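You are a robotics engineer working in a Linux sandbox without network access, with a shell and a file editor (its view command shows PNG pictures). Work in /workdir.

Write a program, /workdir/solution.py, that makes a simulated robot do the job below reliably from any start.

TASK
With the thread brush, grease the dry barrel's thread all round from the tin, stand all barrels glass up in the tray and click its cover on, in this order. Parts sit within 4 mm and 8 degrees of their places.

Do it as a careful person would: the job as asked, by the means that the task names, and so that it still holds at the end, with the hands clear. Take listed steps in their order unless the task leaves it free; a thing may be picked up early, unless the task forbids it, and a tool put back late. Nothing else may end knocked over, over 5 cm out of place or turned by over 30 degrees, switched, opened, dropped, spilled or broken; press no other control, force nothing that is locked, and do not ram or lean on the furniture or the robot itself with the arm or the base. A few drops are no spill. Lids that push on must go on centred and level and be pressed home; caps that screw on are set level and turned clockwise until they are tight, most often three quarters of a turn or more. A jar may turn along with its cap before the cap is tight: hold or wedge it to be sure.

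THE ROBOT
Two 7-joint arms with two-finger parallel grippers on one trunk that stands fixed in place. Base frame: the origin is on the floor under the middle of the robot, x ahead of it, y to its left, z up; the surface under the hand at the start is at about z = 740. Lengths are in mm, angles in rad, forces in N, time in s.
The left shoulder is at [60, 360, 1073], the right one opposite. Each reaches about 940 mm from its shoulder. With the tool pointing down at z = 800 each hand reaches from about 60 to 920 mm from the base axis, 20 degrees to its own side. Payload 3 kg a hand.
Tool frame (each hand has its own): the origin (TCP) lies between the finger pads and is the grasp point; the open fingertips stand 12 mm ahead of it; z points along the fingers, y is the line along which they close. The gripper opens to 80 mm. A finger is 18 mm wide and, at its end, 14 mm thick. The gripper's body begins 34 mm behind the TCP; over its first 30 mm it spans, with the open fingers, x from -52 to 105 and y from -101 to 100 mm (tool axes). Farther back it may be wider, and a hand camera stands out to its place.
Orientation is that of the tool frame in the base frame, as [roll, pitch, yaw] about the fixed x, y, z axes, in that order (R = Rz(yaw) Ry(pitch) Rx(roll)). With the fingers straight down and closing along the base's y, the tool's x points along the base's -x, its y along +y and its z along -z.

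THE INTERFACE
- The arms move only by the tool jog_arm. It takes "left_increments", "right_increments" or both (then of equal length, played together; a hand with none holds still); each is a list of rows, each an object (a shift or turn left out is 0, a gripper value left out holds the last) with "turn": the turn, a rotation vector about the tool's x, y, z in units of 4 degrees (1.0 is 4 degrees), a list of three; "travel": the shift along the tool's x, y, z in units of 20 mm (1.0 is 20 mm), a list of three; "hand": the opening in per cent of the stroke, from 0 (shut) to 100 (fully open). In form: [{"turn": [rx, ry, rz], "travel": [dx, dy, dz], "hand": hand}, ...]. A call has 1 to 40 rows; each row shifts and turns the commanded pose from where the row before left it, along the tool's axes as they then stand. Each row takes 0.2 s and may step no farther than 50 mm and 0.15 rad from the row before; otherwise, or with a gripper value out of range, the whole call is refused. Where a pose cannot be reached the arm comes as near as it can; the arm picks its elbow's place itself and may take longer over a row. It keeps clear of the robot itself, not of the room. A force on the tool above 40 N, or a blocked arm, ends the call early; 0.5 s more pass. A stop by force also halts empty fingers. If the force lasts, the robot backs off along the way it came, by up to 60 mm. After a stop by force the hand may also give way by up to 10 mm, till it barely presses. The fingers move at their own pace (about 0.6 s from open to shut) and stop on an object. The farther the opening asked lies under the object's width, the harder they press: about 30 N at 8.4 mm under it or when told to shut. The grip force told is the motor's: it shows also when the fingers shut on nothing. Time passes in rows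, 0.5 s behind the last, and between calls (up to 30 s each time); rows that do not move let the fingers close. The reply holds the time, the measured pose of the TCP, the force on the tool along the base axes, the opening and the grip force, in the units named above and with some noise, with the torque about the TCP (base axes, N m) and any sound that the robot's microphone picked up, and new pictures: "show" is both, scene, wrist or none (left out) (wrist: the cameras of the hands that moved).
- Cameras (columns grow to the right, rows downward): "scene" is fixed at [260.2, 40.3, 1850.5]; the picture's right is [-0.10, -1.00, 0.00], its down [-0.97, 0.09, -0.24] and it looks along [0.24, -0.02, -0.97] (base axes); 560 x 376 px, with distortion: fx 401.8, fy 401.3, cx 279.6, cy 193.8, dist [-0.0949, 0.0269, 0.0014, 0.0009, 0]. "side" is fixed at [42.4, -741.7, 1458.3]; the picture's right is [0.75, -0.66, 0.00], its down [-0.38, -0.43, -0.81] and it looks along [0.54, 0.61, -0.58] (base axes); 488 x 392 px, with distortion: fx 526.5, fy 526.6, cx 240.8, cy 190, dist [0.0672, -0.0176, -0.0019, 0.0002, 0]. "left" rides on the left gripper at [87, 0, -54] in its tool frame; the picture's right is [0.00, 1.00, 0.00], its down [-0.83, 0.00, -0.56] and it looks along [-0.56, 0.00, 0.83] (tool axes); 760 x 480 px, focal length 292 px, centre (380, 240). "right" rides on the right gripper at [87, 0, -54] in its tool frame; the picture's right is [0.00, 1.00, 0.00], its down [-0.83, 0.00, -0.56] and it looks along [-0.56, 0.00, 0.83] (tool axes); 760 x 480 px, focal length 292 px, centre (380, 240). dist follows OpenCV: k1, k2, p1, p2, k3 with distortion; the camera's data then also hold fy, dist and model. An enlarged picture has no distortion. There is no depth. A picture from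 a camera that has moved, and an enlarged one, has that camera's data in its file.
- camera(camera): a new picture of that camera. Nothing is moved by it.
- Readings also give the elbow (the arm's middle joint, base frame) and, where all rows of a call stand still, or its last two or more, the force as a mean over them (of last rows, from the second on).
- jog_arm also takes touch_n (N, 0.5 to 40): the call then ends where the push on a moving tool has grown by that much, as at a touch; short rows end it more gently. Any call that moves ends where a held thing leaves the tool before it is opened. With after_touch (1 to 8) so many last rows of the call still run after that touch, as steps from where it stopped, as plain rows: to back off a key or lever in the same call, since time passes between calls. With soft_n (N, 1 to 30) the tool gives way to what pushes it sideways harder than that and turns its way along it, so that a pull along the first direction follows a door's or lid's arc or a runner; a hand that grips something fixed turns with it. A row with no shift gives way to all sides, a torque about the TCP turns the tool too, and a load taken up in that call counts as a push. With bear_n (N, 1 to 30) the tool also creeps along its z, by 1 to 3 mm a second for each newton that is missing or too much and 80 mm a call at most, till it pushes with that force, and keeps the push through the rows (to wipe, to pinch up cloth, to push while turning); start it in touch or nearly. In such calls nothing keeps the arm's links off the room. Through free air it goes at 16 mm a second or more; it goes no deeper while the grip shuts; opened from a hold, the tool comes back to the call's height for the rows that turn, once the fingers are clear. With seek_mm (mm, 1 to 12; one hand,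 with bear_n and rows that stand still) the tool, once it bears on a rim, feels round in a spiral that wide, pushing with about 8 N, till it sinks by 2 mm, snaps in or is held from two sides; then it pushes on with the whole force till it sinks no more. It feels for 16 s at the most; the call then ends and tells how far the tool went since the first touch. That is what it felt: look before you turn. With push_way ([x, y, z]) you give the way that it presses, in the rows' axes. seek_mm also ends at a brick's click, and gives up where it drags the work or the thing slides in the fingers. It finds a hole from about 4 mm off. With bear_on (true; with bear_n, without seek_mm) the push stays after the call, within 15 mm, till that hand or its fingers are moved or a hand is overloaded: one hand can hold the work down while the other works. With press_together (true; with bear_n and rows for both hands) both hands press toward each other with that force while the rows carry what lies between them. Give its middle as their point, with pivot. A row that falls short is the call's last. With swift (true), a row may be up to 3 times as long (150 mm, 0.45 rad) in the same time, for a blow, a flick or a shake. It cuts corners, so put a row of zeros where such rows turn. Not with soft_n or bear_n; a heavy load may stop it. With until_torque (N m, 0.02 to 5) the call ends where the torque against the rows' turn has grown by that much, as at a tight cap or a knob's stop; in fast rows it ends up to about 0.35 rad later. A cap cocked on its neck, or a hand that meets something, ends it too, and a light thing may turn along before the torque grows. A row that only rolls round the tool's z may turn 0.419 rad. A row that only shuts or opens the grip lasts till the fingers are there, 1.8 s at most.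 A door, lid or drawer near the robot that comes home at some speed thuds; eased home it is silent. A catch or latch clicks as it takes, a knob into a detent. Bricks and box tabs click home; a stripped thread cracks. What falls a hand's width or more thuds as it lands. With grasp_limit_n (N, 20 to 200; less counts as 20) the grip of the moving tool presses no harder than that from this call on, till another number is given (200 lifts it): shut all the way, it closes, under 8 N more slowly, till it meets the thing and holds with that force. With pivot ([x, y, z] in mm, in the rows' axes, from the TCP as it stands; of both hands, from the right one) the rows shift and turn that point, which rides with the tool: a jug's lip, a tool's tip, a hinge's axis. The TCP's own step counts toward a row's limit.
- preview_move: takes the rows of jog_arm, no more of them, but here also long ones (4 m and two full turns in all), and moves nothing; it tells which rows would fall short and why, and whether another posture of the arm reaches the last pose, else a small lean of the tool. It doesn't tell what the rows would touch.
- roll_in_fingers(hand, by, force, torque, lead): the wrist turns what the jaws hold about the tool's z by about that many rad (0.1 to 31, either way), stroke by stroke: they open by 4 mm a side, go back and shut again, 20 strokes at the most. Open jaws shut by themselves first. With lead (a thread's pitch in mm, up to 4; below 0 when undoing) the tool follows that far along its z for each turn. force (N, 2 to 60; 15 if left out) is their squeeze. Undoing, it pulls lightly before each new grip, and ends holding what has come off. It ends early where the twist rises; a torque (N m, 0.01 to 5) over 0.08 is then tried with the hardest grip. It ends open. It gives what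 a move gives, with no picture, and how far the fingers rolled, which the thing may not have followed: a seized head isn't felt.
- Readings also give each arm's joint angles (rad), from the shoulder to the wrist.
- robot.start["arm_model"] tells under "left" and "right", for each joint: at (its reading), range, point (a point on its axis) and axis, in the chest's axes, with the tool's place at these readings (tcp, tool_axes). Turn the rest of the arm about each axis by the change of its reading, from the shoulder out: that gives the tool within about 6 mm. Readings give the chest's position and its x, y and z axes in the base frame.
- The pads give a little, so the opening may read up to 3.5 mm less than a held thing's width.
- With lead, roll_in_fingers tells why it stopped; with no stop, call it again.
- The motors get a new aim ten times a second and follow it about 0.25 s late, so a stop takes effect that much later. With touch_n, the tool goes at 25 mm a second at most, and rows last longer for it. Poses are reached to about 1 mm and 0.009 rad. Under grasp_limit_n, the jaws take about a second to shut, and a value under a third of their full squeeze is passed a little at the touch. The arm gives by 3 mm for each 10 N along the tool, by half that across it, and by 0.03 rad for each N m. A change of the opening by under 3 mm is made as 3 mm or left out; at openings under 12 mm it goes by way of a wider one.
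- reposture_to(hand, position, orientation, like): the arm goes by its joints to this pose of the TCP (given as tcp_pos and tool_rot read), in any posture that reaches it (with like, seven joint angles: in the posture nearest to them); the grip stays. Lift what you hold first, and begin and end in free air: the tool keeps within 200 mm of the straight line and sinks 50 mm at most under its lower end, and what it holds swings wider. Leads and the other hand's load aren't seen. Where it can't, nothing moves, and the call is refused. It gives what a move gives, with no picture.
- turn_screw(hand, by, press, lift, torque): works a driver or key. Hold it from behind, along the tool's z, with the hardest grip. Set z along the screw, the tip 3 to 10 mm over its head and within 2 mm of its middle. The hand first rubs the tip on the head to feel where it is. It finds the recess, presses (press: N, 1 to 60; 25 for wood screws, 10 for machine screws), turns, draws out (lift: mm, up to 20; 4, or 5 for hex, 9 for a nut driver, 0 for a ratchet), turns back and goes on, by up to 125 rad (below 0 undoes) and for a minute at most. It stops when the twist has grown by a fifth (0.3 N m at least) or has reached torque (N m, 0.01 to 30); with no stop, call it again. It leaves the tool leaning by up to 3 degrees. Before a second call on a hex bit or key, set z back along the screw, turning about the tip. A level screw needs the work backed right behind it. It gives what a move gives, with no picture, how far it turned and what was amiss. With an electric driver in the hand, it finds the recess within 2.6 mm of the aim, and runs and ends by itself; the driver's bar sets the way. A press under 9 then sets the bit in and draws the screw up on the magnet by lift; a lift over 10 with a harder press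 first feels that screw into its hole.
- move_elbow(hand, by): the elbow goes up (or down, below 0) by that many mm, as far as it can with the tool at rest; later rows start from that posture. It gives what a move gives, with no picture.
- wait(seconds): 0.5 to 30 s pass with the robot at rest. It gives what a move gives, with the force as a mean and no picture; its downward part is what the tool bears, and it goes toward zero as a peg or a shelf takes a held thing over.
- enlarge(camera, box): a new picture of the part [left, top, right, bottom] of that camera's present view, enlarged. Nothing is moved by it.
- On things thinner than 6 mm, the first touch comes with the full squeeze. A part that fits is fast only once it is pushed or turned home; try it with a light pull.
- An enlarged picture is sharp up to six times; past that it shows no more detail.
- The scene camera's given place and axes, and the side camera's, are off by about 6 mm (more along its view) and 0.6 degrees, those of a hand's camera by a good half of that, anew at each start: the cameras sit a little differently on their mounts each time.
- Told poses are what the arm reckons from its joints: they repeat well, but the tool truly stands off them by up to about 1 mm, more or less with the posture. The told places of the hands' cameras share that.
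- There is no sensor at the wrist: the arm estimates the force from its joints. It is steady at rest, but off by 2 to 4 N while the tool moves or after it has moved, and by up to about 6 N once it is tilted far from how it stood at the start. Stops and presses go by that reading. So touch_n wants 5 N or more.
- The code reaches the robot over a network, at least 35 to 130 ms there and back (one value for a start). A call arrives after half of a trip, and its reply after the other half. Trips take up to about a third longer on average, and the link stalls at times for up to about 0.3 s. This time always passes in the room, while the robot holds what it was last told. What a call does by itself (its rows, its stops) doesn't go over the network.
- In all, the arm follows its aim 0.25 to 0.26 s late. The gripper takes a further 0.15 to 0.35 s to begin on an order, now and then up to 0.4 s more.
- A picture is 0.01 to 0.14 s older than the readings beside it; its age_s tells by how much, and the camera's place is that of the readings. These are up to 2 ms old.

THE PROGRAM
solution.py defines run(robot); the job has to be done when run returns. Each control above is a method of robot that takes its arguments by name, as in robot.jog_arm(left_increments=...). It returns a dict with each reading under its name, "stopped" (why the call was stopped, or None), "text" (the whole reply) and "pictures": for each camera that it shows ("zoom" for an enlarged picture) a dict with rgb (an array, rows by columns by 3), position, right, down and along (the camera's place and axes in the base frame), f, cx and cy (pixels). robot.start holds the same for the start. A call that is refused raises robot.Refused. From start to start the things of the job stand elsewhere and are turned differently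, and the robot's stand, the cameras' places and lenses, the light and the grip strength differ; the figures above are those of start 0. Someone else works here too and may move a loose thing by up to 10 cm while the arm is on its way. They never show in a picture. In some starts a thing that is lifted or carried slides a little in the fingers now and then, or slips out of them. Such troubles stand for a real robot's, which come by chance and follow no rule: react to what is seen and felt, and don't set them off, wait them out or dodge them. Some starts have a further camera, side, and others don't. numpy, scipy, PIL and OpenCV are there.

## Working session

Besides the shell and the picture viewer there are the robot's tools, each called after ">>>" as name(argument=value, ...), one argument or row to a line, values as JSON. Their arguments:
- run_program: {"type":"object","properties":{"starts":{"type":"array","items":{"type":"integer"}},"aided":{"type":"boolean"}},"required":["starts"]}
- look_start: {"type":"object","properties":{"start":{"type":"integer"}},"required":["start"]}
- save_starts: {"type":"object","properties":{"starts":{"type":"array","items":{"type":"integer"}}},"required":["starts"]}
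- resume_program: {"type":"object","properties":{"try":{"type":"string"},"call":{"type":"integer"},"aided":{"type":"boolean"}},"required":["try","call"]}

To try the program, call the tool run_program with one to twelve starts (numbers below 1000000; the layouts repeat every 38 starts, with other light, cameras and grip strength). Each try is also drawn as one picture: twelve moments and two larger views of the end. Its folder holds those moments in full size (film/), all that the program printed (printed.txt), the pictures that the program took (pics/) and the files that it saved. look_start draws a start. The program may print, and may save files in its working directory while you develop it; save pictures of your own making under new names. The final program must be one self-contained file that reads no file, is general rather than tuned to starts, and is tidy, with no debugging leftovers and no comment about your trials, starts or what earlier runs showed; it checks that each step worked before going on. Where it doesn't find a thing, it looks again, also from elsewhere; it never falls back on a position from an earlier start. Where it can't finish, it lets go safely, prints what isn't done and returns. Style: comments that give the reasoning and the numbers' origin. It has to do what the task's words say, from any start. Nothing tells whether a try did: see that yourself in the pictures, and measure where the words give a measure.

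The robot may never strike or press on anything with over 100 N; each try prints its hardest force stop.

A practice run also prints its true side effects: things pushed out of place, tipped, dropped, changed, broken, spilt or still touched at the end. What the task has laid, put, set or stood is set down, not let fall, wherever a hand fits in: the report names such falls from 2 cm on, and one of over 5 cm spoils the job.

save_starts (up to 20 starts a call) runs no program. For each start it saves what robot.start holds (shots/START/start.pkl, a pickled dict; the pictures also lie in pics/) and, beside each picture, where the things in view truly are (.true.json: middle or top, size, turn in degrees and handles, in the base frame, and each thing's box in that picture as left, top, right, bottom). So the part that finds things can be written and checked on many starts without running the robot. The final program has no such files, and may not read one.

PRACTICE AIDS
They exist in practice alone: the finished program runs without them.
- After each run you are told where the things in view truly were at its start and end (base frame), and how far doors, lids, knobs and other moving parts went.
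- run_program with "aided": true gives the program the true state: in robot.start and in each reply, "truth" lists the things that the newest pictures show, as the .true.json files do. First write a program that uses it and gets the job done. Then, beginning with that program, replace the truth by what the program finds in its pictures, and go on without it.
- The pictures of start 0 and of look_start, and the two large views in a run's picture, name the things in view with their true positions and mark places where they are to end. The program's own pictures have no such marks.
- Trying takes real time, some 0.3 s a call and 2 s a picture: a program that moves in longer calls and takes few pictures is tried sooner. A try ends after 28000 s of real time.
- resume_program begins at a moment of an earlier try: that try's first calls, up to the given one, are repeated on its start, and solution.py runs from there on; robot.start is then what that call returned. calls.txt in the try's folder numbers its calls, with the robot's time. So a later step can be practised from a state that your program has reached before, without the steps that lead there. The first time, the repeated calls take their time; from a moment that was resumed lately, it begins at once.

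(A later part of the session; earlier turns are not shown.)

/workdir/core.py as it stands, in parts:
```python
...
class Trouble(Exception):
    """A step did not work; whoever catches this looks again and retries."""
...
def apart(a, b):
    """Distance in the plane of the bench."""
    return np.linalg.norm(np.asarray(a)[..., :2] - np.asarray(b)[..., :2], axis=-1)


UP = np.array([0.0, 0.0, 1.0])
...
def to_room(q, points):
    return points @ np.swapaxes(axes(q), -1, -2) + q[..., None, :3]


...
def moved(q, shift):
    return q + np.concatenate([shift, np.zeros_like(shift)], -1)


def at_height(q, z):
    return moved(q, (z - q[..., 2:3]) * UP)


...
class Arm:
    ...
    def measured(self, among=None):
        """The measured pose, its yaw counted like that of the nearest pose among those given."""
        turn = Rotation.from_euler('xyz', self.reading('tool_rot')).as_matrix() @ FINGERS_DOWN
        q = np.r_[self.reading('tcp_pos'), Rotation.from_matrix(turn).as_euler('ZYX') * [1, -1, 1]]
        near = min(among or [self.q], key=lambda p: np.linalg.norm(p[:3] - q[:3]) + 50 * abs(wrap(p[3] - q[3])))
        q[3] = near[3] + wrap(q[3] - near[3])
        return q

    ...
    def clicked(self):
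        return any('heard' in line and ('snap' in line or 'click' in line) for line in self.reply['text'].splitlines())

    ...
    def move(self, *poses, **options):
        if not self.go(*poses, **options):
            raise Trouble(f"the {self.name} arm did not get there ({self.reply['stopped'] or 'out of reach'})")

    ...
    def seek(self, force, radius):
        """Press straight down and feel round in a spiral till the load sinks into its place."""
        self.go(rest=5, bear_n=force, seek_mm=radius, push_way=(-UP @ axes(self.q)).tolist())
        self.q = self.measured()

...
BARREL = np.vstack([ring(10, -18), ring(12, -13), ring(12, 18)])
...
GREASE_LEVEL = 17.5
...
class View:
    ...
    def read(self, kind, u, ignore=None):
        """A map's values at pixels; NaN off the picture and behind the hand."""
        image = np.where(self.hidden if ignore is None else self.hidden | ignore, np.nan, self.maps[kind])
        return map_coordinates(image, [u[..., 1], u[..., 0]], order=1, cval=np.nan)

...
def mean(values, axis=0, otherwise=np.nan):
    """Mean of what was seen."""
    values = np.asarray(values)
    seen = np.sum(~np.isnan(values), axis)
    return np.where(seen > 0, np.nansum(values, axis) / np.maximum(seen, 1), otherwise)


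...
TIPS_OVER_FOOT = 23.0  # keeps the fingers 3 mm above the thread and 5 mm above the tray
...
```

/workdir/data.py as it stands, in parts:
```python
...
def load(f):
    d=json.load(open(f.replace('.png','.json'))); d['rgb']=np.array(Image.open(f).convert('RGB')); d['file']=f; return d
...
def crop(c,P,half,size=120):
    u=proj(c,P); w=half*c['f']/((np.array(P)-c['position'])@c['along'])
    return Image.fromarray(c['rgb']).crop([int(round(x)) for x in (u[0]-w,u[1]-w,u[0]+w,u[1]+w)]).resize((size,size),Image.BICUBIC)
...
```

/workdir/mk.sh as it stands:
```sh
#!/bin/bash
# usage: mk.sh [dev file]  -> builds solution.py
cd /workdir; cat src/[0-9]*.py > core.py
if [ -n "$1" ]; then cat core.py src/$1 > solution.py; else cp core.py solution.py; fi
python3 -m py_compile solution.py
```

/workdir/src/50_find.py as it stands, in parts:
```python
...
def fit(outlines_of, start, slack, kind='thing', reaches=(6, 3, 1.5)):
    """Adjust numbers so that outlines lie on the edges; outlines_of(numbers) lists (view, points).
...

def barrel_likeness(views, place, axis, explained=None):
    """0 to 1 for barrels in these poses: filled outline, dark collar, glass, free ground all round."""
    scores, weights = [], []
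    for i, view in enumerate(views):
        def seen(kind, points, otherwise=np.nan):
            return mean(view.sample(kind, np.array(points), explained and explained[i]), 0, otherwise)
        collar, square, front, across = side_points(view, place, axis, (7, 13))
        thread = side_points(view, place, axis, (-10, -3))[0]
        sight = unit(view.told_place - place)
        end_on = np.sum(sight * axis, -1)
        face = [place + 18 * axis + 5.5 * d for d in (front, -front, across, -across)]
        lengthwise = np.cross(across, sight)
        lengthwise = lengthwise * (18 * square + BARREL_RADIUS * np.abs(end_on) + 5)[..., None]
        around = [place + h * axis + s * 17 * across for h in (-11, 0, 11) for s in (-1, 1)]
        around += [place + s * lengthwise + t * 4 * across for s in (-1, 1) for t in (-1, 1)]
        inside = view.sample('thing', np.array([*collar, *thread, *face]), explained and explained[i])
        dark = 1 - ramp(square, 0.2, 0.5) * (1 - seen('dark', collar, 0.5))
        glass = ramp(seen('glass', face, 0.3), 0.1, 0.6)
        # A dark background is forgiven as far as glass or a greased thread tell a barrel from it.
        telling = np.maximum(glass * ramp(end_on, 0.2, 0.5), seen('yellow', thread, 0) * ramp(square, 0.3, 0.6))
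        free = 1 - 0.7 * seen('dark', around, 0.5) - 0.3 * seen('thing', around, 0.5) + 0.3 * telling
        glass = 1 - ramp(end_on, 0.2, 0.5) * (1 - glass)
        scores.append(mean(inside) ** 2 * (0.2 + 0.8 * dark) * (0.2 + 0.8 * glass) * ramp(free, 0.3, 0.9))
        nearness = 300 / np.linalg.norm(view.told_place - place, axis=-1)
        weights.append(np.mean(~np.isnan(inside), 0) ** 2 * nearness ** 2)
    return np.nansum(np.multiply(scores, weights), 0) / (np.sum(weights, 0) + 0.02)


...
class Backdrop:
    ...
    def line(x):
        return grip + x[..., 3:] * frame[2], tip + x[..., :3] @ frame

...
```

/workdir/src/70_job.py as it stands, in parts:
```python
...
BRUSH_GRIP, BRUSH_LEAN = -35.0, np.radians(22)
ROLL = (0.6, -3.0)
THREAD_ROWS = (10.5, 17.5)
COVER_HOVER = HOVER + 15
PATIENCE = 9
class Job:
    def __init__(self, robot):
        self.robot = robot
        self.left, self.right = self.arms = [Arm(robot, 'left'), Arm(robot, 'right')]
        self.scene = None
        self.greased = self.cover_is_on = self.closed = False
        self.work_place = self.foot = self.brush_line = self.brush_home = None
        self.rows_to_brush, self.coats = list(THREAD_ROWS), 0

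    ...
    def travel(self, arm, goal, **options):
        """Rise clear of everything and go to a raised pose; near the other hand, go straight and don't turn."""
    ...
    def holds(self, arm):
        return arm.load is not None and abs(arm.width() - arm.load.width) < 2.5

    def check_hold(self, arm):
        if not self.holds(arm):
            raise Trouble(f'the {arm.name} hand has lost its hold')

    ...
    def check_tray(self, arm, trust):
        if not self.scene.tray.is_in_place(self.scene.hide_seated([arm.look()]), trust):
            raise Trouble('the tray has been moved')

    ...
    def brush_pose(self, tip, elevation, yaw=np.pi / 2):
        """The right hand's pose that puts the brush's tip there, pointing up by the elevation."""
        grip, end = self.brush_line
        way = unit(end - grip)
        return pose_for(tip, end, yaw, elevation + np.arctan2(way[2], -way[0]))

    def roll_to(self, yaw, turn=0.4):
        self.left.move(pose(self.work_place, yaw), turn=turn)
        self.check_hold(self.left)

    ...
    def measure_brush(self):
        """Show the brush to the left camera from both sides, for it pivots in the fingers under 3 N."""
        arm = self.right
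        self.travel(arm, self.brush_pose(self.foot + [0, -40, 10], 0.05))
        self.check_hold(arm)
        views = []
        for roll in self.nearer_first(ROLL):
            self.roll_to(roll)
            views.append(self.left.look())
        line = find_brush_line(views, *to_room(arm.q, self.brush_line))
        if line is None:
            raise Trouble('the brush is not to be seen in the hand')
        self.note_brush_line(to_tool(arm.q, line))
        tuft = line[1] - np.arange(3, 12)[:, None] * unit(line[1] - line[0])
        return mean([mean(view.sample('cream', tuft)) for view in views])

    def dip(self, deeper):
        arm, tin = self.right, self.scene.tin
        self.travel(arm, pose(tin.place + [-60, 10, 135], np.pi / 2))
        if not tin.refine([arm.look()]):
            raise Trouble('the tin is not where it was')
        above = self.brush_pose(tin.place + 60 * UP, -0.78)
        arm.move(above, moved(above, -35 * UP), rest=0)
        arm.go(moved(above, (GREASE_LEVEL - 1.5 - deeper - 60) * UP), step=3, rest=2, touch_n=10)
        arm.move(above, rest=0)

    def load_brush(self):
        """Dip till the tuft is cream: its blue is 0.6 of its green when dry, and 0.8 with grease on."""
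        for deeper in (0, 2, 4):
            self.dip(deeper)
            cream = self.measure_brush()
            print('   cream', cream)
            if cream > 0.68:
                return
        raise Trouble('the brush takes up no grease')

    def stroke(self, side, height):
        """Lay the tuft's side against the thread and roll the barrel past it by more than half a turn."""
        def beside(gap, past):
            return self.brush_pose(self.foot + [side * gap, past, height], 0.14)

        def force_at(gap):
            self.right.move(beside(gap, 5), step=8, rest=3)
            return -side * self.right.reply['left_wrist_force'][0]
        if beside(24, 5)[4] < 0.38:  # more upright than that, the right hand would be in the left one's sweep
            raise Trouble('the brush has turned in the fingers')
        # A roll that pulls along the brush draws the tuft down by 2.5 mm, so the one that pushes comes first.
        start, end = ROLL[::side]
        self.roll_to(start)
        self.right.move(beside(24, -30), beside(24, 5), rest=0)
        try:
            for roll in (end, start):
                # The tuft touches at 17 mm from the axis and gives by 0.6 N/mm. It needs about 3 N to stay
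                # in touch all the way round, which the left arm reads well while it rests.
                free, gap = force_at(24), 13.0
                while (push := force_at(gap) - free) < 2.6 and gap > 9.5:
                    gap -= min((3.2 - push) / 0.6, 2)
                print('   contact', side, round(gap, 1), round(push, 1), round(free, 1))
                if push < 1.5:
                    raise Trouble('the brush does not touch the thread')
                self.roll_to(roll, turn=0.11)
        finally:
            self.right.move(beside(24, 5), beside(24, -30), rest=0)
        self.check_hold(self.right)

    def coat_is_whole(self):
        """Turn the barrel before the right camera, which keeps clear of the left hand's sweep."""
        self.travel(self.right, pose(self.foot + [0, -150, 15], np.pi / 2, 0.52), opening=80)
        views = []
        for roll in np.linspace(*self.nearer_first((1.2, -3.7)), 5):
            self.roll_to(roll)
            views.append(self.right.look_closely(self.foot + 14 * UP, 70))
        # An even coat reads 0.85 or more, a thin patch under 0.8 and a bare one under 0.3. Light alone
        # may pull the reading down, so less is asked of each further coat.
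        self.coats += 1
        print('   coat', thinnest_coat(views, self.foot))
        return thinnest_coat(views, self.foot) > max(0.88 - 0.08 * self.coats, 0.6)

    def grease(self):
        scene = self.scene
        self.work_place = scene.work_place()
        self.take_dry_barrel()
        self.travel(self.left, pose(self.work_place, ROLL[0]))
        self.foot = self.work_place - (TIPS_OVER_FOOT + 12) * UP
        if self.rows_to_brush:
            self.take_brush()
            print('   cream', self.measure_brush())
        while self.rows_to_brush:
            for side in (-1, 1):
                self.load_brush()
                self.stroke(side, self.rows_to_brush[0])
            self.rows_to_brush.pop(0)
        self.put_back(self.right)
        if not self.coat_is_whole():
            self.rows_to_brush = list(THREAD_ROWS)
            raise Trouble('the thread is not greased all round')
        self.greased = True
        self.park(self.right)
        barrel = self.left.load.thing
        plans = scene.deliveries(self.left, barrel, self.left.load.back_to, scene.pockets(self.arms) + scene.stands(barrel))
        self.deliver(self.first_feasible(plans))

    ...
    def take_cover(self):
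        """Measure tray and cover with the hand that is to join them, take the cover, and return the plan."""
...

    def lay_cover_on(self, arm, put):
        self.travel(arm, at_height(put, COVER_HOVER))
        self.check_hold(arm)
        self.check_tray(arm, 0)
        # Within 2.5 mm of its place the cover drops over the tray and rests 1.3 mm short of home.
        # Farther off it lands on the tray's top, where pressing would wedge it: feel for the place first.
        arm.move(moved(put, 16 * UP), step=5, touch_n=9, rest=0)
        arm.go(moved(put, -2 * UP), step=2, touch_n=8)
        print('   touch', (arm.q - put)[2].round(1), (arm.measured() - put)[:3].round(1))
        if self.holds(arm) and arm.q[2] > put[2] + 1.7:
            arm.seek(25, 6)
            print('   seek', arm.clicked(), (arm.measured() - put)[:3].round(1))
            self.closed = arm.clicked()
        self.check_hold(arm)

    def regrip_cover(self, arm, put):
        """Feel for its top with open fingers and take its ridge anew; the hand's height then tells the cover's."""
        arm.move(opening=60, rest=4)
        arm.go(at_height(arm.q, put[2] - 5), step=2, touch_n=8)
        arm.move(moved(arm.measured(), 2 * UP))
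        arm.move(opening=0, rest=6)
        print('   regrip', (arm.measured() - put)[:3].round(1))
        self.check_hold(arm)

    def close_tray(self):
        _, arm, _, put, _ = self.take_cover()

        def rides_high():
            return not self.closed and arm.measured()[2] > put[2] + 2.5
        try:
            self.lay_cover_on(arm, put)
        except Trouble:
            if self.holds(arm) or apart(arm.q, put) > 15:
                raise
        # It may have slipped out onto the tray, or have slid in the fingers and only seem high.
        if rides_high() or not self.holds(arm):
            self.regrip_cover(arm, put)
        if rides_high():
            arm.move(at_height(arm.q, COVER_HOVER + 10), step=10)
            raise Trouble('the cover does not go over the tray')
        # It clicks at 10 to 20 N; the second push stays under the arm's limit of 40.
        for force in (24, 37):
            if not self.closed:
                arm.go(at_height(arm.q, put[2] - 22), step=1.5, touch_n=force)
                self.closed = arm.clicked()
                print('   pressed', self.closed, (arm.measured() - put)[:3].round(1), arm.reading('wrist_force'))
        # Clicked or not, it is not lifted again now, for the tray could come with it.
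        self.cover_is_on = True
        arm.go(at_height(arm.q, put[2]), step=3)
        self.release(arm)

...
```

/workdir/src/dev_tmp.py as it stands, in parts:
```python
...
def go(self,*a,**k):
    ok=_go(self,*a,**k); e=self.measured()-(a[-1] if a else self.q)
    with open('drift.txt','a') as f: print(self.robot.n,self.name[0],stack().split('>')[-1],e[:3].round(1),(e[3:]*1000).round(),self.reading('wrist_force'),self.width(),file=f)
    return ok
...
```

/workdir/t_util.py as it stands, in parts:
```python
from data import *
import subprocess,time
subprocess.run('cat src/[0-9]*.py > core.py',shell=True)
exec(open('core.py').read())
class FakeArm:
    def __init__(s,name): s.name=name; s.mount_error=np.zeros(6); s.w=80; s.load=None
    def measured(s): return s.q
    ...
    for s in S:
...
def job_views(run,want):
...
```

View /workdir/view/a.png

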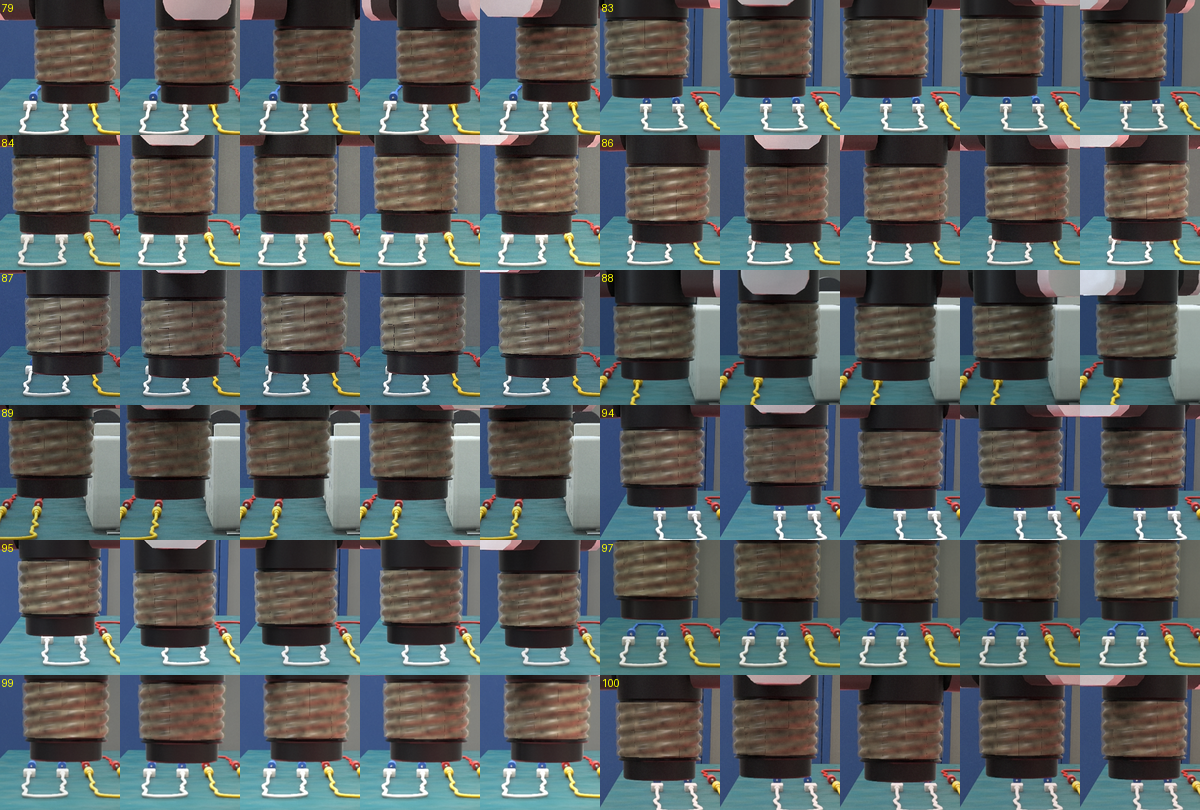

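View /workdir/view/b.png

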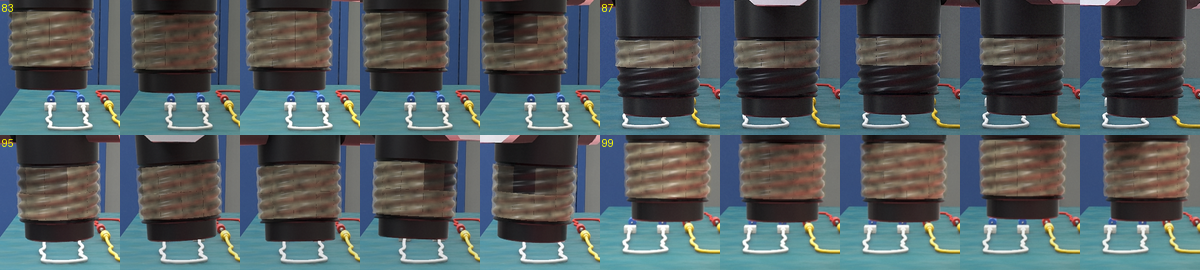

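```bash
cd /workdir && cat > t18.py <<'EOF'
from t_util import *
import sys
R=[]
for run in sorted(r for p in sys.argv[1:] for r in glob.glob(f'runs/{p}_*')):
  V=job_views(run,lambda s:s['tag'].endswith('measure_brush')); out=[]
  for W in zip(V[::2],V[1::2]):
    T=[[t for t in v.s['truth'] if t['name']=='dry barrel'] for v in W]
    if not all(T) or W[1].s['n']-W[0].s['n']>2: continue
    true=np.mean([T[i][0]['centre'][2]-v.q[2]+17 for i,v in enumerate(W)])
    for v in W: v.hidden[:]=0
    base=BARREL*[1,1,-1]+[0,0,17]
    x,c=fit(lambda x:[(v,to_room(v.q,base+x)) for v in W],[0,0,0],[2,1,5],'dim',(8,5,3,1.5))
    R.append([-true,x[2],x[2]+true,c]); out.append('%.1f/%.1f(%.1f)'%(-true,x[2],c))
  print(run[5:],' '.join(out[:9]))
R=np.array(R); print(R[:,2].mean(),R[:,2].std(),np.abs(R[:,2]).max(),R[:,3].min())
EOF
python3 t18.py 046 045 043
```

```text
043_start128 0.2/0.0(0.4) -0.1/-0.2(0.4) -0.4/-0.2(0.4) 0.1/-0.1(0.3) 0.1/-0.2(0.4)
043_start77 -0.1/0.6(0.3) 0.2/0.9(0.4) 0.3/0.9(0.4) 0.4/0.6(0.4) 0.2/0.7(0.4)
043_start90 0.5/-0.1(0.3) 0.2/-0.2(0.3) 0.7/0.1(0.3) 0.6/-0.0(0.3) 0.2/0.1(0.3)
043_start93 0.2/1.5(0.3) -0.2/1.3(0.3) 0.6/1.5(0.3) 0.2/1.3(0.3) 0.4/1.4(0.4)
045_start78 1.1/2.1(0.3) 1.0/2.7(0.3)
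046_start100 
046_start79 -0.1/0.0(0.5) 0.2/-0.2(0.6) -0.2/0.4(0.5) -0.1/0.4(0.6) -0.2/0.4(0.5)
046_start83 0.2/0.5(0.3) 0.3/1.8(0.3) 0.3/0.8(0.3) -0.2/1.0(0.2) 0.5/1.7(0.3) 0.1/-0.7(0.3) 0.2/0.3(0.2) -0.1/0.2(0.3) -0.3/0.5(0.3)
046_start84 -0.2/-0.1(0.5) -0.0/1.5(0.5) -0.0/1.1(0.5) -0.2/0.8(0.5) 0.2/0.7(0.4)
046_start86 0.8/2.3(0.4) 0.8/1.8(0.4) 1.1/3.1(0.4) 0.4/1.6(0.3) 1.4/2.3(0.4)
046_start87 1.4/0.2(0.3) 3.2/2.8(0.4) 5.4/5.8(0.4) 5.2/4.7(0.4) 5.2/5.1(0.4) 0.2/0.5(0.4) -0.0/0.4(0.4) 0.2/0.4(0.4) 0.3/0.4(0.4)
046_start88 -0.7/1.2(0.6) -0.3/1.0(0.6) -0.4/0.9(0.6) -0.0/1.2(0.6) -0.1/1.4(0.6)
046_start89 -0.4/1.0(0.5) 0.1/1.2(0.5) -0.0/1.5(0.4) -0.3/0.9(0.5) 0.2/2.0(0.4)
046_start94 0.8/0.4(0.4) 0.9/-0.0(0.3) 0.1/0.3(0.4) 1.0/0.2(0.3) 0.4/0.3(0.4)
046_start95 0.2/2.3(0.4) -0.0/1.4(0.4) 0.1/1.8(0.4) -0.2/1.7(0.4) 1.1/0.8(0.3) 2.8/4.3(0.4) -0.1/1.4(0.4) 0.3/1.6(0.4) 0.1/2.0(0.4)
046_start97 -1.2/-0.2(0.5) -0.4/0.1(0.5) -0.6/-0.6(0.4) -0.8/-0.5(0.5) -0.4/-0.7(0.4)
046_start99 -0.2/0.8(0.3) -0.2/0.3(0.4) -0.5/1.1(0.3) -0.2/1.0(0.3) -0.1/-0.4(0.3) -0.8/0.0(0.3) -0.2/0.2(0.3) -0.2/0.5(0.3) -0.5/0.4(0.3)
0.6721096178148556 0.8032984763923027 2.7297049115981187 0.25
```

```bash
cd /workdir && ls runs/046_start100 runs/046_start100/film; python3 -c "
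from PIL import Image
a=Image.open('runs/046_start100/film.png').crop((200,680,560,840)).resize((1080,480),Image.LANCZOS); a.save('view/a.png')"
```

```text
runs/046_start100:
calls.txt
drift.txt
film
film.png
log.json
out.txt
pics
printed.txt
solution.py

runs/046_start100/film:
00_0s.png
01_28s.png
02_81s.png
03_110s.png
04_138s.png
05_211s.png
06_282s.png
07_396s.png
08_491s.png
09_609s.png
10_838s.png
11_891s.png
```

View /workdir/view/a.png

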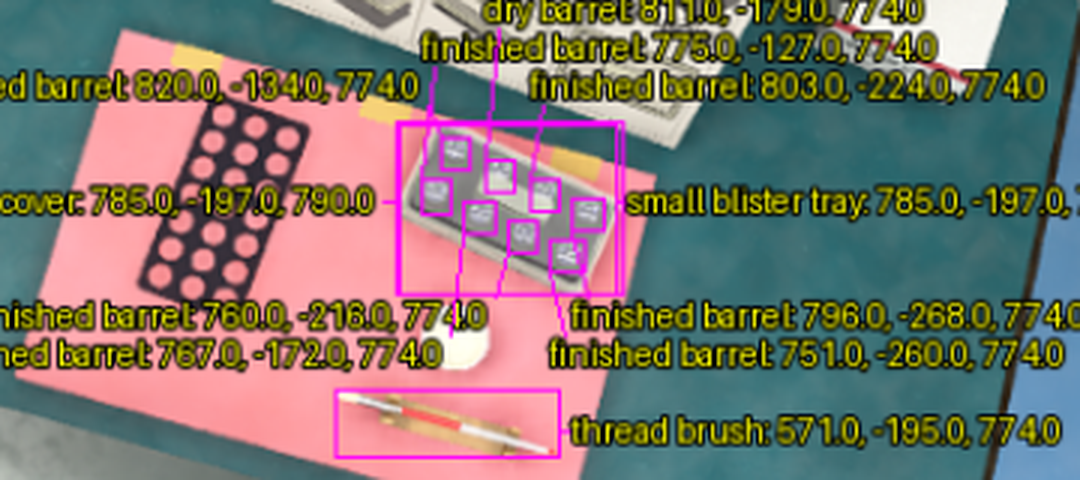

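```bash
cd /workdir && python3 - <<'EOF'
p='src/50_find.py'; s=open(p).read()
s=s.replace('''def barrel_likeness(views''','''def find_slide(views, points):
    """How far a held barrel, its points given in the tool frame, has slid out along the fingers."""
    for view in views:
        view.hidden[:] = 0
    x, _ = fit(lambda x: [(v, to_room(v.q, points + x)) for v in views], [0, 0, 0], [2, 1, 5], 'dim', (8, 5, 3, 1.5))
    return x[2]


def barrel_likeness(views''')
open(p,'w').write(s)

p='src/70_job.py'; s=open(p).read()
s=s.replace("THREAD_ROWS = (10.5, 17.5)","THREAD_ROWS = (9.0, 15.5)")
s=s.replace("self.rows_to_brush, self.coats = list(THREAD_ROWS), 0","self.rows_to_brush, self.coats, self.dip_depth = list(THREAD_ROWS), 0, 2.5")
s=s.replace("""        tuft = line[1] - np""","""        # Whatever error the camera has, it shifts the barrel as it does the tuft.
        self.foot = self.work_place - (FOOT_UNDER_HAND + find_slide(views, self.left.load.points)) * UP
        print('   slide', (self.work_place - self.foot)[2].round(1) - 35)
        tuft = line[1] - np""")
s=s.replace("self.foot = self.work_place - (TIPS_OVER_FOOT + 12) * UP","self.foot = self.work_place - FOOT_UNDER_HAND * UP")
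s=s.replace("ROLL = (0.6, -3.0)\n","ROLL = (0.6, -3.0)\nFOOT_UNDER_HAND = TIPS_OVER_FOOT + 12\n")
s=s.replace("def dip(self, deeper):","def dip(self):")
s=s.replace("(GREASE_LEVEL - 1.5 - deeper - 60) * UP","(GREASE_LEVEL - self.dip_depth - 60) * UP")
s=s.replace("""        for deeper in (0, 2, 4):
            self.dip(deeper)
""","""        for _ in range(3):
            self.dip()
""")
s=s.replace("""                return
        raise Trouble('the brush takes up no grease')""","""                return
            self.dip_depth = min(self.dip_depth + 2, 7)
        raise Trouble('the brush takes up no grease')""")
old=s[s.index("    def stroke(self"):s.index("    def coat_is_whole")]
new='''    def stroke(self, side, row):
        """Lay the tuft's side against the thread and roll the barrel past it, to and fro."""
        def beside(gap, past, height=row):
            return self.brush_pose(self.foot + [side * gap, past, height], 0.14)

        def force_at(gap, height):
            self.right.move(beside(gap, 5, height), step=8, rest=3)
            return -side * self.right.reply['left_wrist_force'][0]
        if beside(24, 5)[4] < 0.38:  # more upright than that, the right hand would be in the left one's sweep
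            raise Trouble('the brush has turned in the fingers')
        # The roll that pulls along the brush draws the tuft down by 2.5 mm, so it comes last and starts higher.
        start, end = ROLL[::side]
        self.roll_to(start)
        self.right.move(beside(24, -30), beside(24, 5), rest=0)
        try:
            for roll, height in ((end, row), (start, row + 1.5)):
                # The tuft touches at 17 mm from the axis and gives by 0.6 N/mm. It needs about 3 N to stay
                # in touch all the way round, which the left arm reads well while it rests.
                free, gap = force_at(24, height), 13.0
                while (push := force_at(gap, height) - free) < 2.6 and gap > 9.5:
                    gap -= min((3.2 - push) / 0.6, 2)
                print('   contact', side, round(gap, 1), round(push, 1), round(free, 1))
                if push < 1.5:
                    raise Trouble('the brush does not touch the thread')
                self.roll_to(roll, turn=0.11)
        finally:
            self.right.move(beside(24, 5), beside(24, -30), rest=0)
        self.check_hold(self.right)

'''
s=s.replace(old,new)
old=s[s.index("    def lay_cover_on"):s.index("        # It clicks at 10 to 20 N")]
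new='''    def lay_cover_on(self, arm, put):
        """Lower the cover onto the tray by touch; it doesn't matter if it slips out once it is over it."""
        try:
            self.travel(arm, at_height(put, COVER_HOVER))
            self.check_hold(arm)
            self.check_tray(arm, 0)
            arm.move(moved(put, 16 * UP), step=5, touch_n=9, rest=0)
            arm.go(moved(put, -2 * UP), step=2, touch_n=8)
            print('   touch', (arm.q - put)[2].round(1), (arm.measured() - put)[:3].round(1))
        except Trouble:
            if self.holds(arm) or apart(arm.q, put) > 15:
                raise

    def regrip_cover(self, arm, put):
        """Feel for its top with open fingers and take its ridge anew; the hand's height then tells the cover's."""
        arm.move(opening=60, rest=4)
        arm.go(at_height(arm.q, put[2] - 5), step=2, touch_n=8)
        arm.move(moved(arm.measured(), 2 * UP))
        arm.move(opening=0, rest=6)
        print('   regrip', (arm.measured() - put)[:3].round(1))
        self.check_hold(arm)

    def close_tray(self):
        _, arm, _, put, _ = self.take_cover()

        def rides_high(by):
            return not self.closed and arm.measured()[2] > put[2] + by
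        self.lay_cover_on(arm, put)
        # Within 2.5 mm of its place the cover drops over the tray and rests about 1 mm short of home.
        # If it seems higher it has either slid in the fingers or landed on the tray's top, where
        # pressing would wedge it: then feel for the place first.
        if rides_high(2) or not self.holds(arm):
            self.regrip_cover(arm, put)
        if rides_high(2.8):
            arm.seek(25, 6)
            print('   seek', arm.clicked(), (arm.measured() - put)[:3].round(1))
            self.closed = arm.clicked()
        if rides_high(2.8):
            arm.move(at_height(arm.q, COVER_HOVER + 10), step=10)
            raise Trouble('the cover does not go over the tray')
'''
s=s.replace(old,new)
open(p,'w').write(s)
EOF
cat src/dev_c3.py; cat > src/dev_cov2.py <<'EOF'

_lay=Job.lay_cover_on
OFF=[np.array(OFFSET)]
def lay(self,arm,put):
    if OFF: put[:2]+=OFF.pop()
    return _lay(self,arm,put)
Job.lay_cover_on=lay
EOF
(cat src/dev_log.py src/dev_c3.py; echo "OFFSET=[4.5,0.]"; cat src/dev_cov2.py) > src/dev_tmp.py; ./mk.sh dev_tmp.py; grep "close_tray" runs/046_start84/out.txt runs/046_start86/out.txt | cut -c1-100
```

```text
_init0=Job.__init__
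def init0(self,robot):
    _init0(self,robot); self.greased=True
Job.__init__=init0
runs/046_start84/out.txt:plan 258 t 505 close_tray 0 right 1.0 [646.0, -329.3, 784.1, 0.1, -0.1] [65
runs/046_start84/out.txt:plan 271 t 532 close_tray 0 right 1.0 [645.9, -329.8, 784.1, 0.1, -0.1] [65
runs/046_start84/out.txt:  # 281 close_tray stopped in row 10 (right hand): the force on the tool ch
runs/046_start86/out.txt:plan 259 t 502 close_tray 0 right 1.0 [664.4, -353.9, 784.1, 0.3, -0.1] [69
runs/046_start86/out.txt:plan 272 t 528 close_tray 0 right 1.0 [664.4, -354.1, 784.1, 0.3, -0.1] [69
runs/046_start86/out.txt:  # 282 close_tray stopped in row 12 (right hand): the force on the tool ch
```

>>> resume_program(
  try="046_start84",
  call=257,
  aided=true,
)

```text
start 84: the program ran to its end; ended at 612 s after 53 calls; force stops 0; side effects: none; picture: runs/047_start84/film.png
truly, at the start (base frame, mm): thread brush middle [470.0, -45.0, 774.0], turned 90.0 degrees; dry barrel middle [662.0, 128.0, 770.0], turned -121.0 degrees; small blister tray middle [658.0, -4.0, 763.0], turned 84.0 degrees; finished barrel middle [516.0, -6.0, 770.0], turned 148.0 degrees; finished barrel middle [563.0, 101.0, 770.0], turned -108.0 degrees; finished barrel middle [651.0, 276.0, 770.0], turned 105.0 degrees; finished barrel middle [571.0, 305.0, 770.0], turned 146.0 degrees; finished barrel middle [466.0, 144.0, 770.0], turned 90.0 degrees; finished barrel middle [647.0, 324.0, 770.0], turned -147.0 degrees; finished barrel middle [463.0, 208.0, 770.0], turned -128.0 degrees; small clear cover middle [647.0, -329.0, 762.0], turned -172.0 degrees; grease tin middle [547.0, -72.0, 762.0], turned -95.0 degrees; lot hole plate middle [625.0, 215.0, 754.0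], turned -94.0 degrees
truly, at the end (base frame, mm): thread brush middle [471.0, -45.0, 774.0], turned 90.0 degrees; finished barrel middle [646.0, 67.0, 774.0], turned -148.0 degrees; small blister tray middle [661.0, -2.0, 763.0], turned 84.0 degrees; finished barrel middle [676.0, -73.0, 774.0], turned 107.0 degrees; finished barrel middle [641.0, 22.0, 774.0], turned -155.0 degrees; finished barrel middle [631.0, -67.0, 774.0], turned 90.0 degrees; finished barrel middle [637.0, -22.0, 774.0], turned 133.0 degrees; finished barrel middle [691.0, 63.0, 774.0], turned 73.0 degrees; finished barrel middle [680.0, -27.0, 774.0], turned -154.0 degrees; dry barrel middle [686.0, 18.0, 774.0], turned -107.0 degrees; small clear cover middle [661.0, -2.0, 790.0], turned -96.0 degrees; lot hole plate middle [625.0, 215.0, 754.0], turned -94.0 degrees
```

```bash
cd /workdir && cat runs/047*/out.txt | cut -c1-150; (cat src/dev_log.py src/dev_c3.py; echo "OFFSET=[0.,4.5]"; cat src/dev_cov2.py) > src/dev_tmp.py; ./mk.sh dev_tmp.py
```

```text
plan 20 t 542 close_tray 0 right 1.0 [646.4, -330.4, 784.1, 0.1, -0.1] [658.5, -3.8, 811.6, 1.5, -0.1]
plan 33 t 573 close_tray 0 right 1.0 [645.7, -329.5, 784.1, 0.1, -0.1] [657.4, -4.2, 811.6, 1.5, -0.1]
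   inplace film 1.0 0.8
   held 40 small cle [-1.6  0.8 -9.9] tilt 0
   inplace thing 1.0 0.4
  # 42 close_tray>lay_cover_on stopped in row 9 (right hand): the force on the tool changed by as much as was asked; the commanded pose now lies on th
   touch 5.3 [0.6 0.2 5.3]
  # 44 close_tray>regrip_cover stopped in row 4 (right hand): the force on the tool changed by as much as was asked; the commanded pose now lies on th
   regrip [-0.1  0.2  6. ]
  # 47 close_tray stopped in row 5 (right hand): it sank and bears again, or is held from two sides; the commanded pose is now the measured one ['hear
   seek True [-1.2  1.   1.4]
The job is done.
```

>>> resume_program(
  try="046_start84",
  call=257,
  aided=true,
)

```text
start 84: the program ran to its end; ended at 615 s after 53 calls; force stops 0; side effects: none; picture: runs/048_start84/film.png
truly, at the start (base frame, mm): thread brush middle [470.0, -45.0, 774.0], turned 90.0 degrees; dry barrel middle [662.0, 128.0, 770.0], turned -121.0 degrees; small blister tray middle [658.0, -4.0, 763.0], turned 84.0 degrees; finished barrel middle [516.0, -6.0, 770.0], turned 148.0 degrees; finished barrel middle [563.0, 101.0, 770.0], turned -108.0 degrees; finished barrel middle [651.0, 276.0, 770.0], turned 105.0 degrees; finished barrel middle [571.0, 305.0, 770.0], turned 146.0 degrees; finished barrel middle [466.0, 144.0, 770.0], turned 90.0 degrees; finished barrel middle [647.0, 324.0, 770.0], turned -147.0 degrees; finished barrel middle [463.0, 208.0, 770.0], turned -128.0 degrees; small clear cover middle [647.0, -329.0, 762.0], turned -172.0 degrees; grease tin middle [547.0, -72.0, 762.0], turned -95.0 degrees; lot hole plate middle [625.0, 215.0, 754.0], turned -94.0 degrees
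truly, at the end (base frame, mm): thread brush middle [471.0, -45.0, 774.0], turned 90.0 degrees; finished barrel middle [643.0, 69.0, 774.0], turned -148.0 degrees; small blister tray middle [659.0, -2.0, 763.0], turned 84.0 degrees; finished barrel middle [675.0, -70.0, 774.0], turned 108.0 degrees; finished barrel middle [639.0, 25.0, 774.0], turned -155.0 degrees; finished barrel middle [629.0, -65.0, 774.0], turned 91.0 degrees; finished barrel middle [634.0, -20.0, 774.0], turned 132.0 degrees; finished barrel middle [689.0, 64.0, 774.0], turned 73.0 degrees; finished barrel middle [678.0, -25.0, 774.0], turned -153.0 degrees; dry barrel middle [683.0, 20.0, 774.0], turned -109.0 degrees; small clear cover middle [659.0, -2.0, 790.0], turned -96.0 degrees; lot hole plate middle [625.0, 215.0, 754.0], turned -94.0 degrees
```

```bash
cd /workdir && cat runs/048*/out.txt | cut -c1-150
```

```text
plan 20 t 541 close_tray 0 right 1.0 [646.6, -330.2, 784.1, 0.1, -0.1] [658.5, -4.1, 811.6, 1.5, -0.1]
plan 33 t 572 close_tray 0 right 1.0 [645.5, -329.6, 784.1, 0.1, -0.1] [657.5, -4.4, 811.6, 1.5, -0.1]
   inplace film 1.0 0.7
   held 40 small cle [ -0.4   0.4 -10.1] tilt 0
   inplace thing 1.0 5.0
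  # 42 close_tray>lay_cover_on stopped in row 10 (right hand): the force on the tool changed by as much as was asked; the commanded pose now lies on t
   touch 2.6 [0.5 0.9 2.6]
  # 44 close_tray>regrip_cover stopped in row 4 (right hand): the force on the tool changed by as much as was asked; the commanded pose now lies on th
   regrip [1.4 0.5 2.9]
  # 47 close_tray stopped in row 5 (right hand): it sank and bears again, or is held from two sides; the commanded pose is now the measured one ['hear
   seek True [ 1.5 -4.3 -0.5]
The job is done.
```

```bash
cd /workdir && ls runs | tail -4 && python3 - <<'EOF'
p='src/70_job.py'; s=open(p).read()
s=s.replace("""        if rides_high(2) or not self.holds(arm):
            self.regrip_cover(arm, put)
        if rides_high(2.8):
            arm.seek""","""        if rides_high(1.8) or not self.holds(arm):
            self.regrip_cover(arm, put)
        if rides_high(2.1):
            arm.seek""")
open(p,'w').write(s)
EOF
sed -n '/def lay_cover_on/,/---- the whole/p' src/70_job.py; ./mk.sh dev_log.py
```

```text
046_start97
046_start99
047_start84
048_start84
    def lay_cover_on(self, arm, put):
        """Lower the cover onto the tray by touch; it doesn't matter if it slips out once it is over it."""
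        try:
            self.travel(arm, at_height(put, COVER_HOVER))
            self.check_hold(arm)
            self.check_tray(arm, 0)
            arm.move(moved(put, 16 * UP), step=5, touch_n=9, rest=0)
            arm.go(moved(put, -2 * UP), step=2, touch_n=8)
            print('   touch', (arm.q - put)[2].round(1), (arm.measured() - put)[:3].round(1))
        except Trouble:
            if self.holds(arm) or apart(arm.q, put) > 15:
                raise

    def regrip_cover(self, arm, put):
        """Feel for its top with open fingers and take its ridge anew; the hand's height then tells the cover's."""
        arm.move(opening=60, rest=4)
        arm.go(at_height(arm.q, put[2] - 5), step=2, touch_n=8)
        arm.move(moved(arm.measured(), 2 * UP))
        arm.move(opening=0, rest=6)
        print('   regrip', (arm.measured() - put)[:3].round(1))
        self.check_hold(arm)

    def close_tray(self):
        _, arm, _, put, _ = self.take_cover()

        def rides_high(by):
            return not self.closed and arm.measured()[2] > put[2] + by
        self.lay_cover_on(arm, put)
        # Within 2.5 mm of its place the cover drops over the tray and rests about 1 mm short of home.
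        # If it seems higher it has either slid in the fingers or landed on the tray's top, where
        # pressing would wedge it: then feel for the place first.
        if rides_high(1.8) or not self.holds(arm):
            self.regrip_cover(arm, put)
        if rides_high(2.1):
            arm.seek(25, 6)
            print('   seek', arm.clicked(), (arm.measured() - put)[:3].round(1))
            self.closed = arm.clicked()
        if rides_high(2.8):
            arm.move(at_height(arm.q, COVER_HOVER + 10), step=10)
            raise Trouble('the cover does not go over the tray')
        # It clicks at 10 to 20 N; the second push stays under the arm's limit of 40.
        for force in (24, 37):
            if not self.closed:
                arm.go(at_height(arm.q, put[2] - 22), step=1.5, touch_n=force)
                self.closed = arm.clicked()
                print('   pressed', self.closed, (arm.measured() - put)[:3].round(1), arm.reading('wrist_force'))
        # Clicked or not, it is not lifted again now, for the tray could come with it.
        self.cover_is_on = True
        arm.go(at_height(arm.q, put[2]), step=3)
        self.release(arm)

    # ---- the whole -------------------------------------------------------
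```

>>> run_program(
  starts=[101],
  aided=true,
)

```text
start 101: the program ran to its end; ended at 1333 s after 624 calls; force stops 1, the hardest at 112 N; side effects: none; picture: runs/049_start101/film.png
truly, at the start (base frame, mm): thread brush middle [470.0, -145.0, 774.0], turned 90.0 degrees; dry barrel middle [608.0, 211.0, 770.0], turned 166.0 degrees; small blister tray middle [671.0, -83.0, 763.0], turned 74.0 degrees; finished barrel middle [541.0, 22.0, 770.0], turned -47.0 degrees; finished barrel middle [465.0, 165.0, 770.0], turned -4.0 degrees; finished barrel middle [565.0, -131.0, 770.0], turned -104.0 degrees; finished barrel middle [751.0, 216.0, 770.0], turned 163.0 degrees; finished barrel middle [417.0, 21.0, 770.0], turned -8.0 degrees; finished barrel middle [467.0, 64.0, 770.0], turned -23.0 degrees; finished barrel middle [541.0, -68.0, 770.0], turned 129.0 degrees; small clear cover middle [531.0, -406.0, 762.0], turned -1.0 degrees; lot hole plate middle [625.0, 115.0, 754.0], turned -94.0 degrees; grease tin middle [546.0, -224.0, 762.0], turned -85.0 degrees
truly, at the end (base frame, mm): thread brush middle [469.0, -143.0, 774.0], turned 90.0 degrees; finished barrel middle [668.0, -12.0, 774.0], turned -84.0 degrees; small blister tray middle [671.0, -82.0, 763.0], turned 74.0 degrees; finished barrel middle [674.0, -154.0, 774.0], turned -67.0 degrees; finished barrel middle [699.0, -67.0, 774.0], turned -31.0 degrees; finished barrel middle [643.0, -98.0, 774.0], turned -127.0 degrees; finished barrel middle [631.0, -141.0, 774.0], turned 148.0 degrees; finished barrel middle [686.0, -111.0, 774.0], turned -26.0 degrees; finished barrel middle [656.0, -55.0, 774.0], turned 144.0 degrees; dry barrel middle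 [710.0, -22.0, 774.0], turned 109.0 degrees; small clear cover middle [671.0, -82.0, 790.0], turned 74.0 degrees; grease tin middle [546.0, -223.0, 762.0], turned -85.0 degrees
```

```bash
cd /workdir && python3 rep.py 049; grep "tuft\|slide" runs/049_*/out.txt | tr -s ' \n' ' '
```

```text
== 049_start101 cream [0.6, 0.79, 0.81, 0.8, 0.8, 0.8, 0.81, 0.83, 0.8] coat [0.87] tuft 0.75 low 0.7 2.3 0.2 0.0 44.8 1.3 2.0 2.6 0.4 -0.6 -0.1 -0.7 -0.1 -0.4 -0.6 -0.9
    ['touch -0.2 [ 1.1 -0.2  0.6]', 'pressed True [ 1.6  0.6 -0.4] [ 0.3 -0.6 -0.6]'] inplace 1.0 1.5
Starting over from a fresh look: a barrel is not where it was
  # 76 grease>stroke>roll_to stopped in row 3 (left hand): the held thing left the tool[]
Starting over from a fresh look: the left arm did not get there (stopped in row 3 (left hand): the held thing left the tool; the commanded pose is now the measured one)
   held 127 thread br [ 6.8 -0.7 14.6] tilt 43
  # 137 grease>stroke stopped in row 2 (right hand): passed its limit at 112 N[]
Starting over from a fresh look: the right arm did not get there (stopped in row 2 (right hand): the force on the tool passed its limit at 112 N (the readings are from after the stop); the commanded p
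  # 188 grease>measure_brush>travel None ['right hand out of reach, approached as far as the arm can: row 8 (row 8: the arm would meet the other arm; short by 30.0 mm and 0.0 rad)']
Starting over from a fresh look: the right arm did not get there (out of reach)
  # 198 clear_hands>put_back>lower>lower stopped in row 6 (left hand): the held thing left the tool[]
  # 237 grease>measure_brush>travel None ['right hand out of reach, approached as far as the arm can: row 7 (row 7: the arm would meet the other arm; short by 5.0 mm and 0.0 rad)']
Starting over from a fresh look: the right arm did not get there (out of reach)
  # 396 grease>coat_is_whole>roll_to stopped in row 5 (left hand): the held thing left the tool[]
Starting over from a fresh look: the left arm did not get there (stopped in row 5 (left hand): the held thing left the tool; the commanded pose is now the measured one)
  # 464 seat_next>deliver>travel stopped in row 7 (right hand): the held thing left the tool[]
Starting over from a fresh look: the right arm did not get there (stopped in row 7 (right hand): the held thing left the tool; the commanded pose is now the measured one)
   held 616 small cle [-0.4 -0.1 -9.8] tilt 0
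The job is done.
 tuft [-1.4 1.9 0.4 0.6] 0.77 slide 0.29999999999999716 tuft [-0.4 0.2 -1.3 -0.2] 0.75 slide 0.29999999999999716 tuft [ -8.2 0.8 -53.2 -1.9] 0.78 slide -0.10000000000000142 tuft [-0.6 -0.8 0.1 0.1] 0.77 slide 0.10000000000000142 tuft [0.3 1.5 0.3 0.8] 0.79 slide 0.7000000000000028 tuft [ 0.2 -0. 2.7 1.8] 0.77 slide 1.2000000000000028 tuft [-0.7 -1. 2.7 0.1] 0.79 slide 0.5 tuft [ 0.3 -0.3 4.3 -1.4] 0.77 slide 0.7999999999999972 tuft [ 0.4 0.1 -9.2 0.6] 0.83 slide 0.7999999999999972 
```

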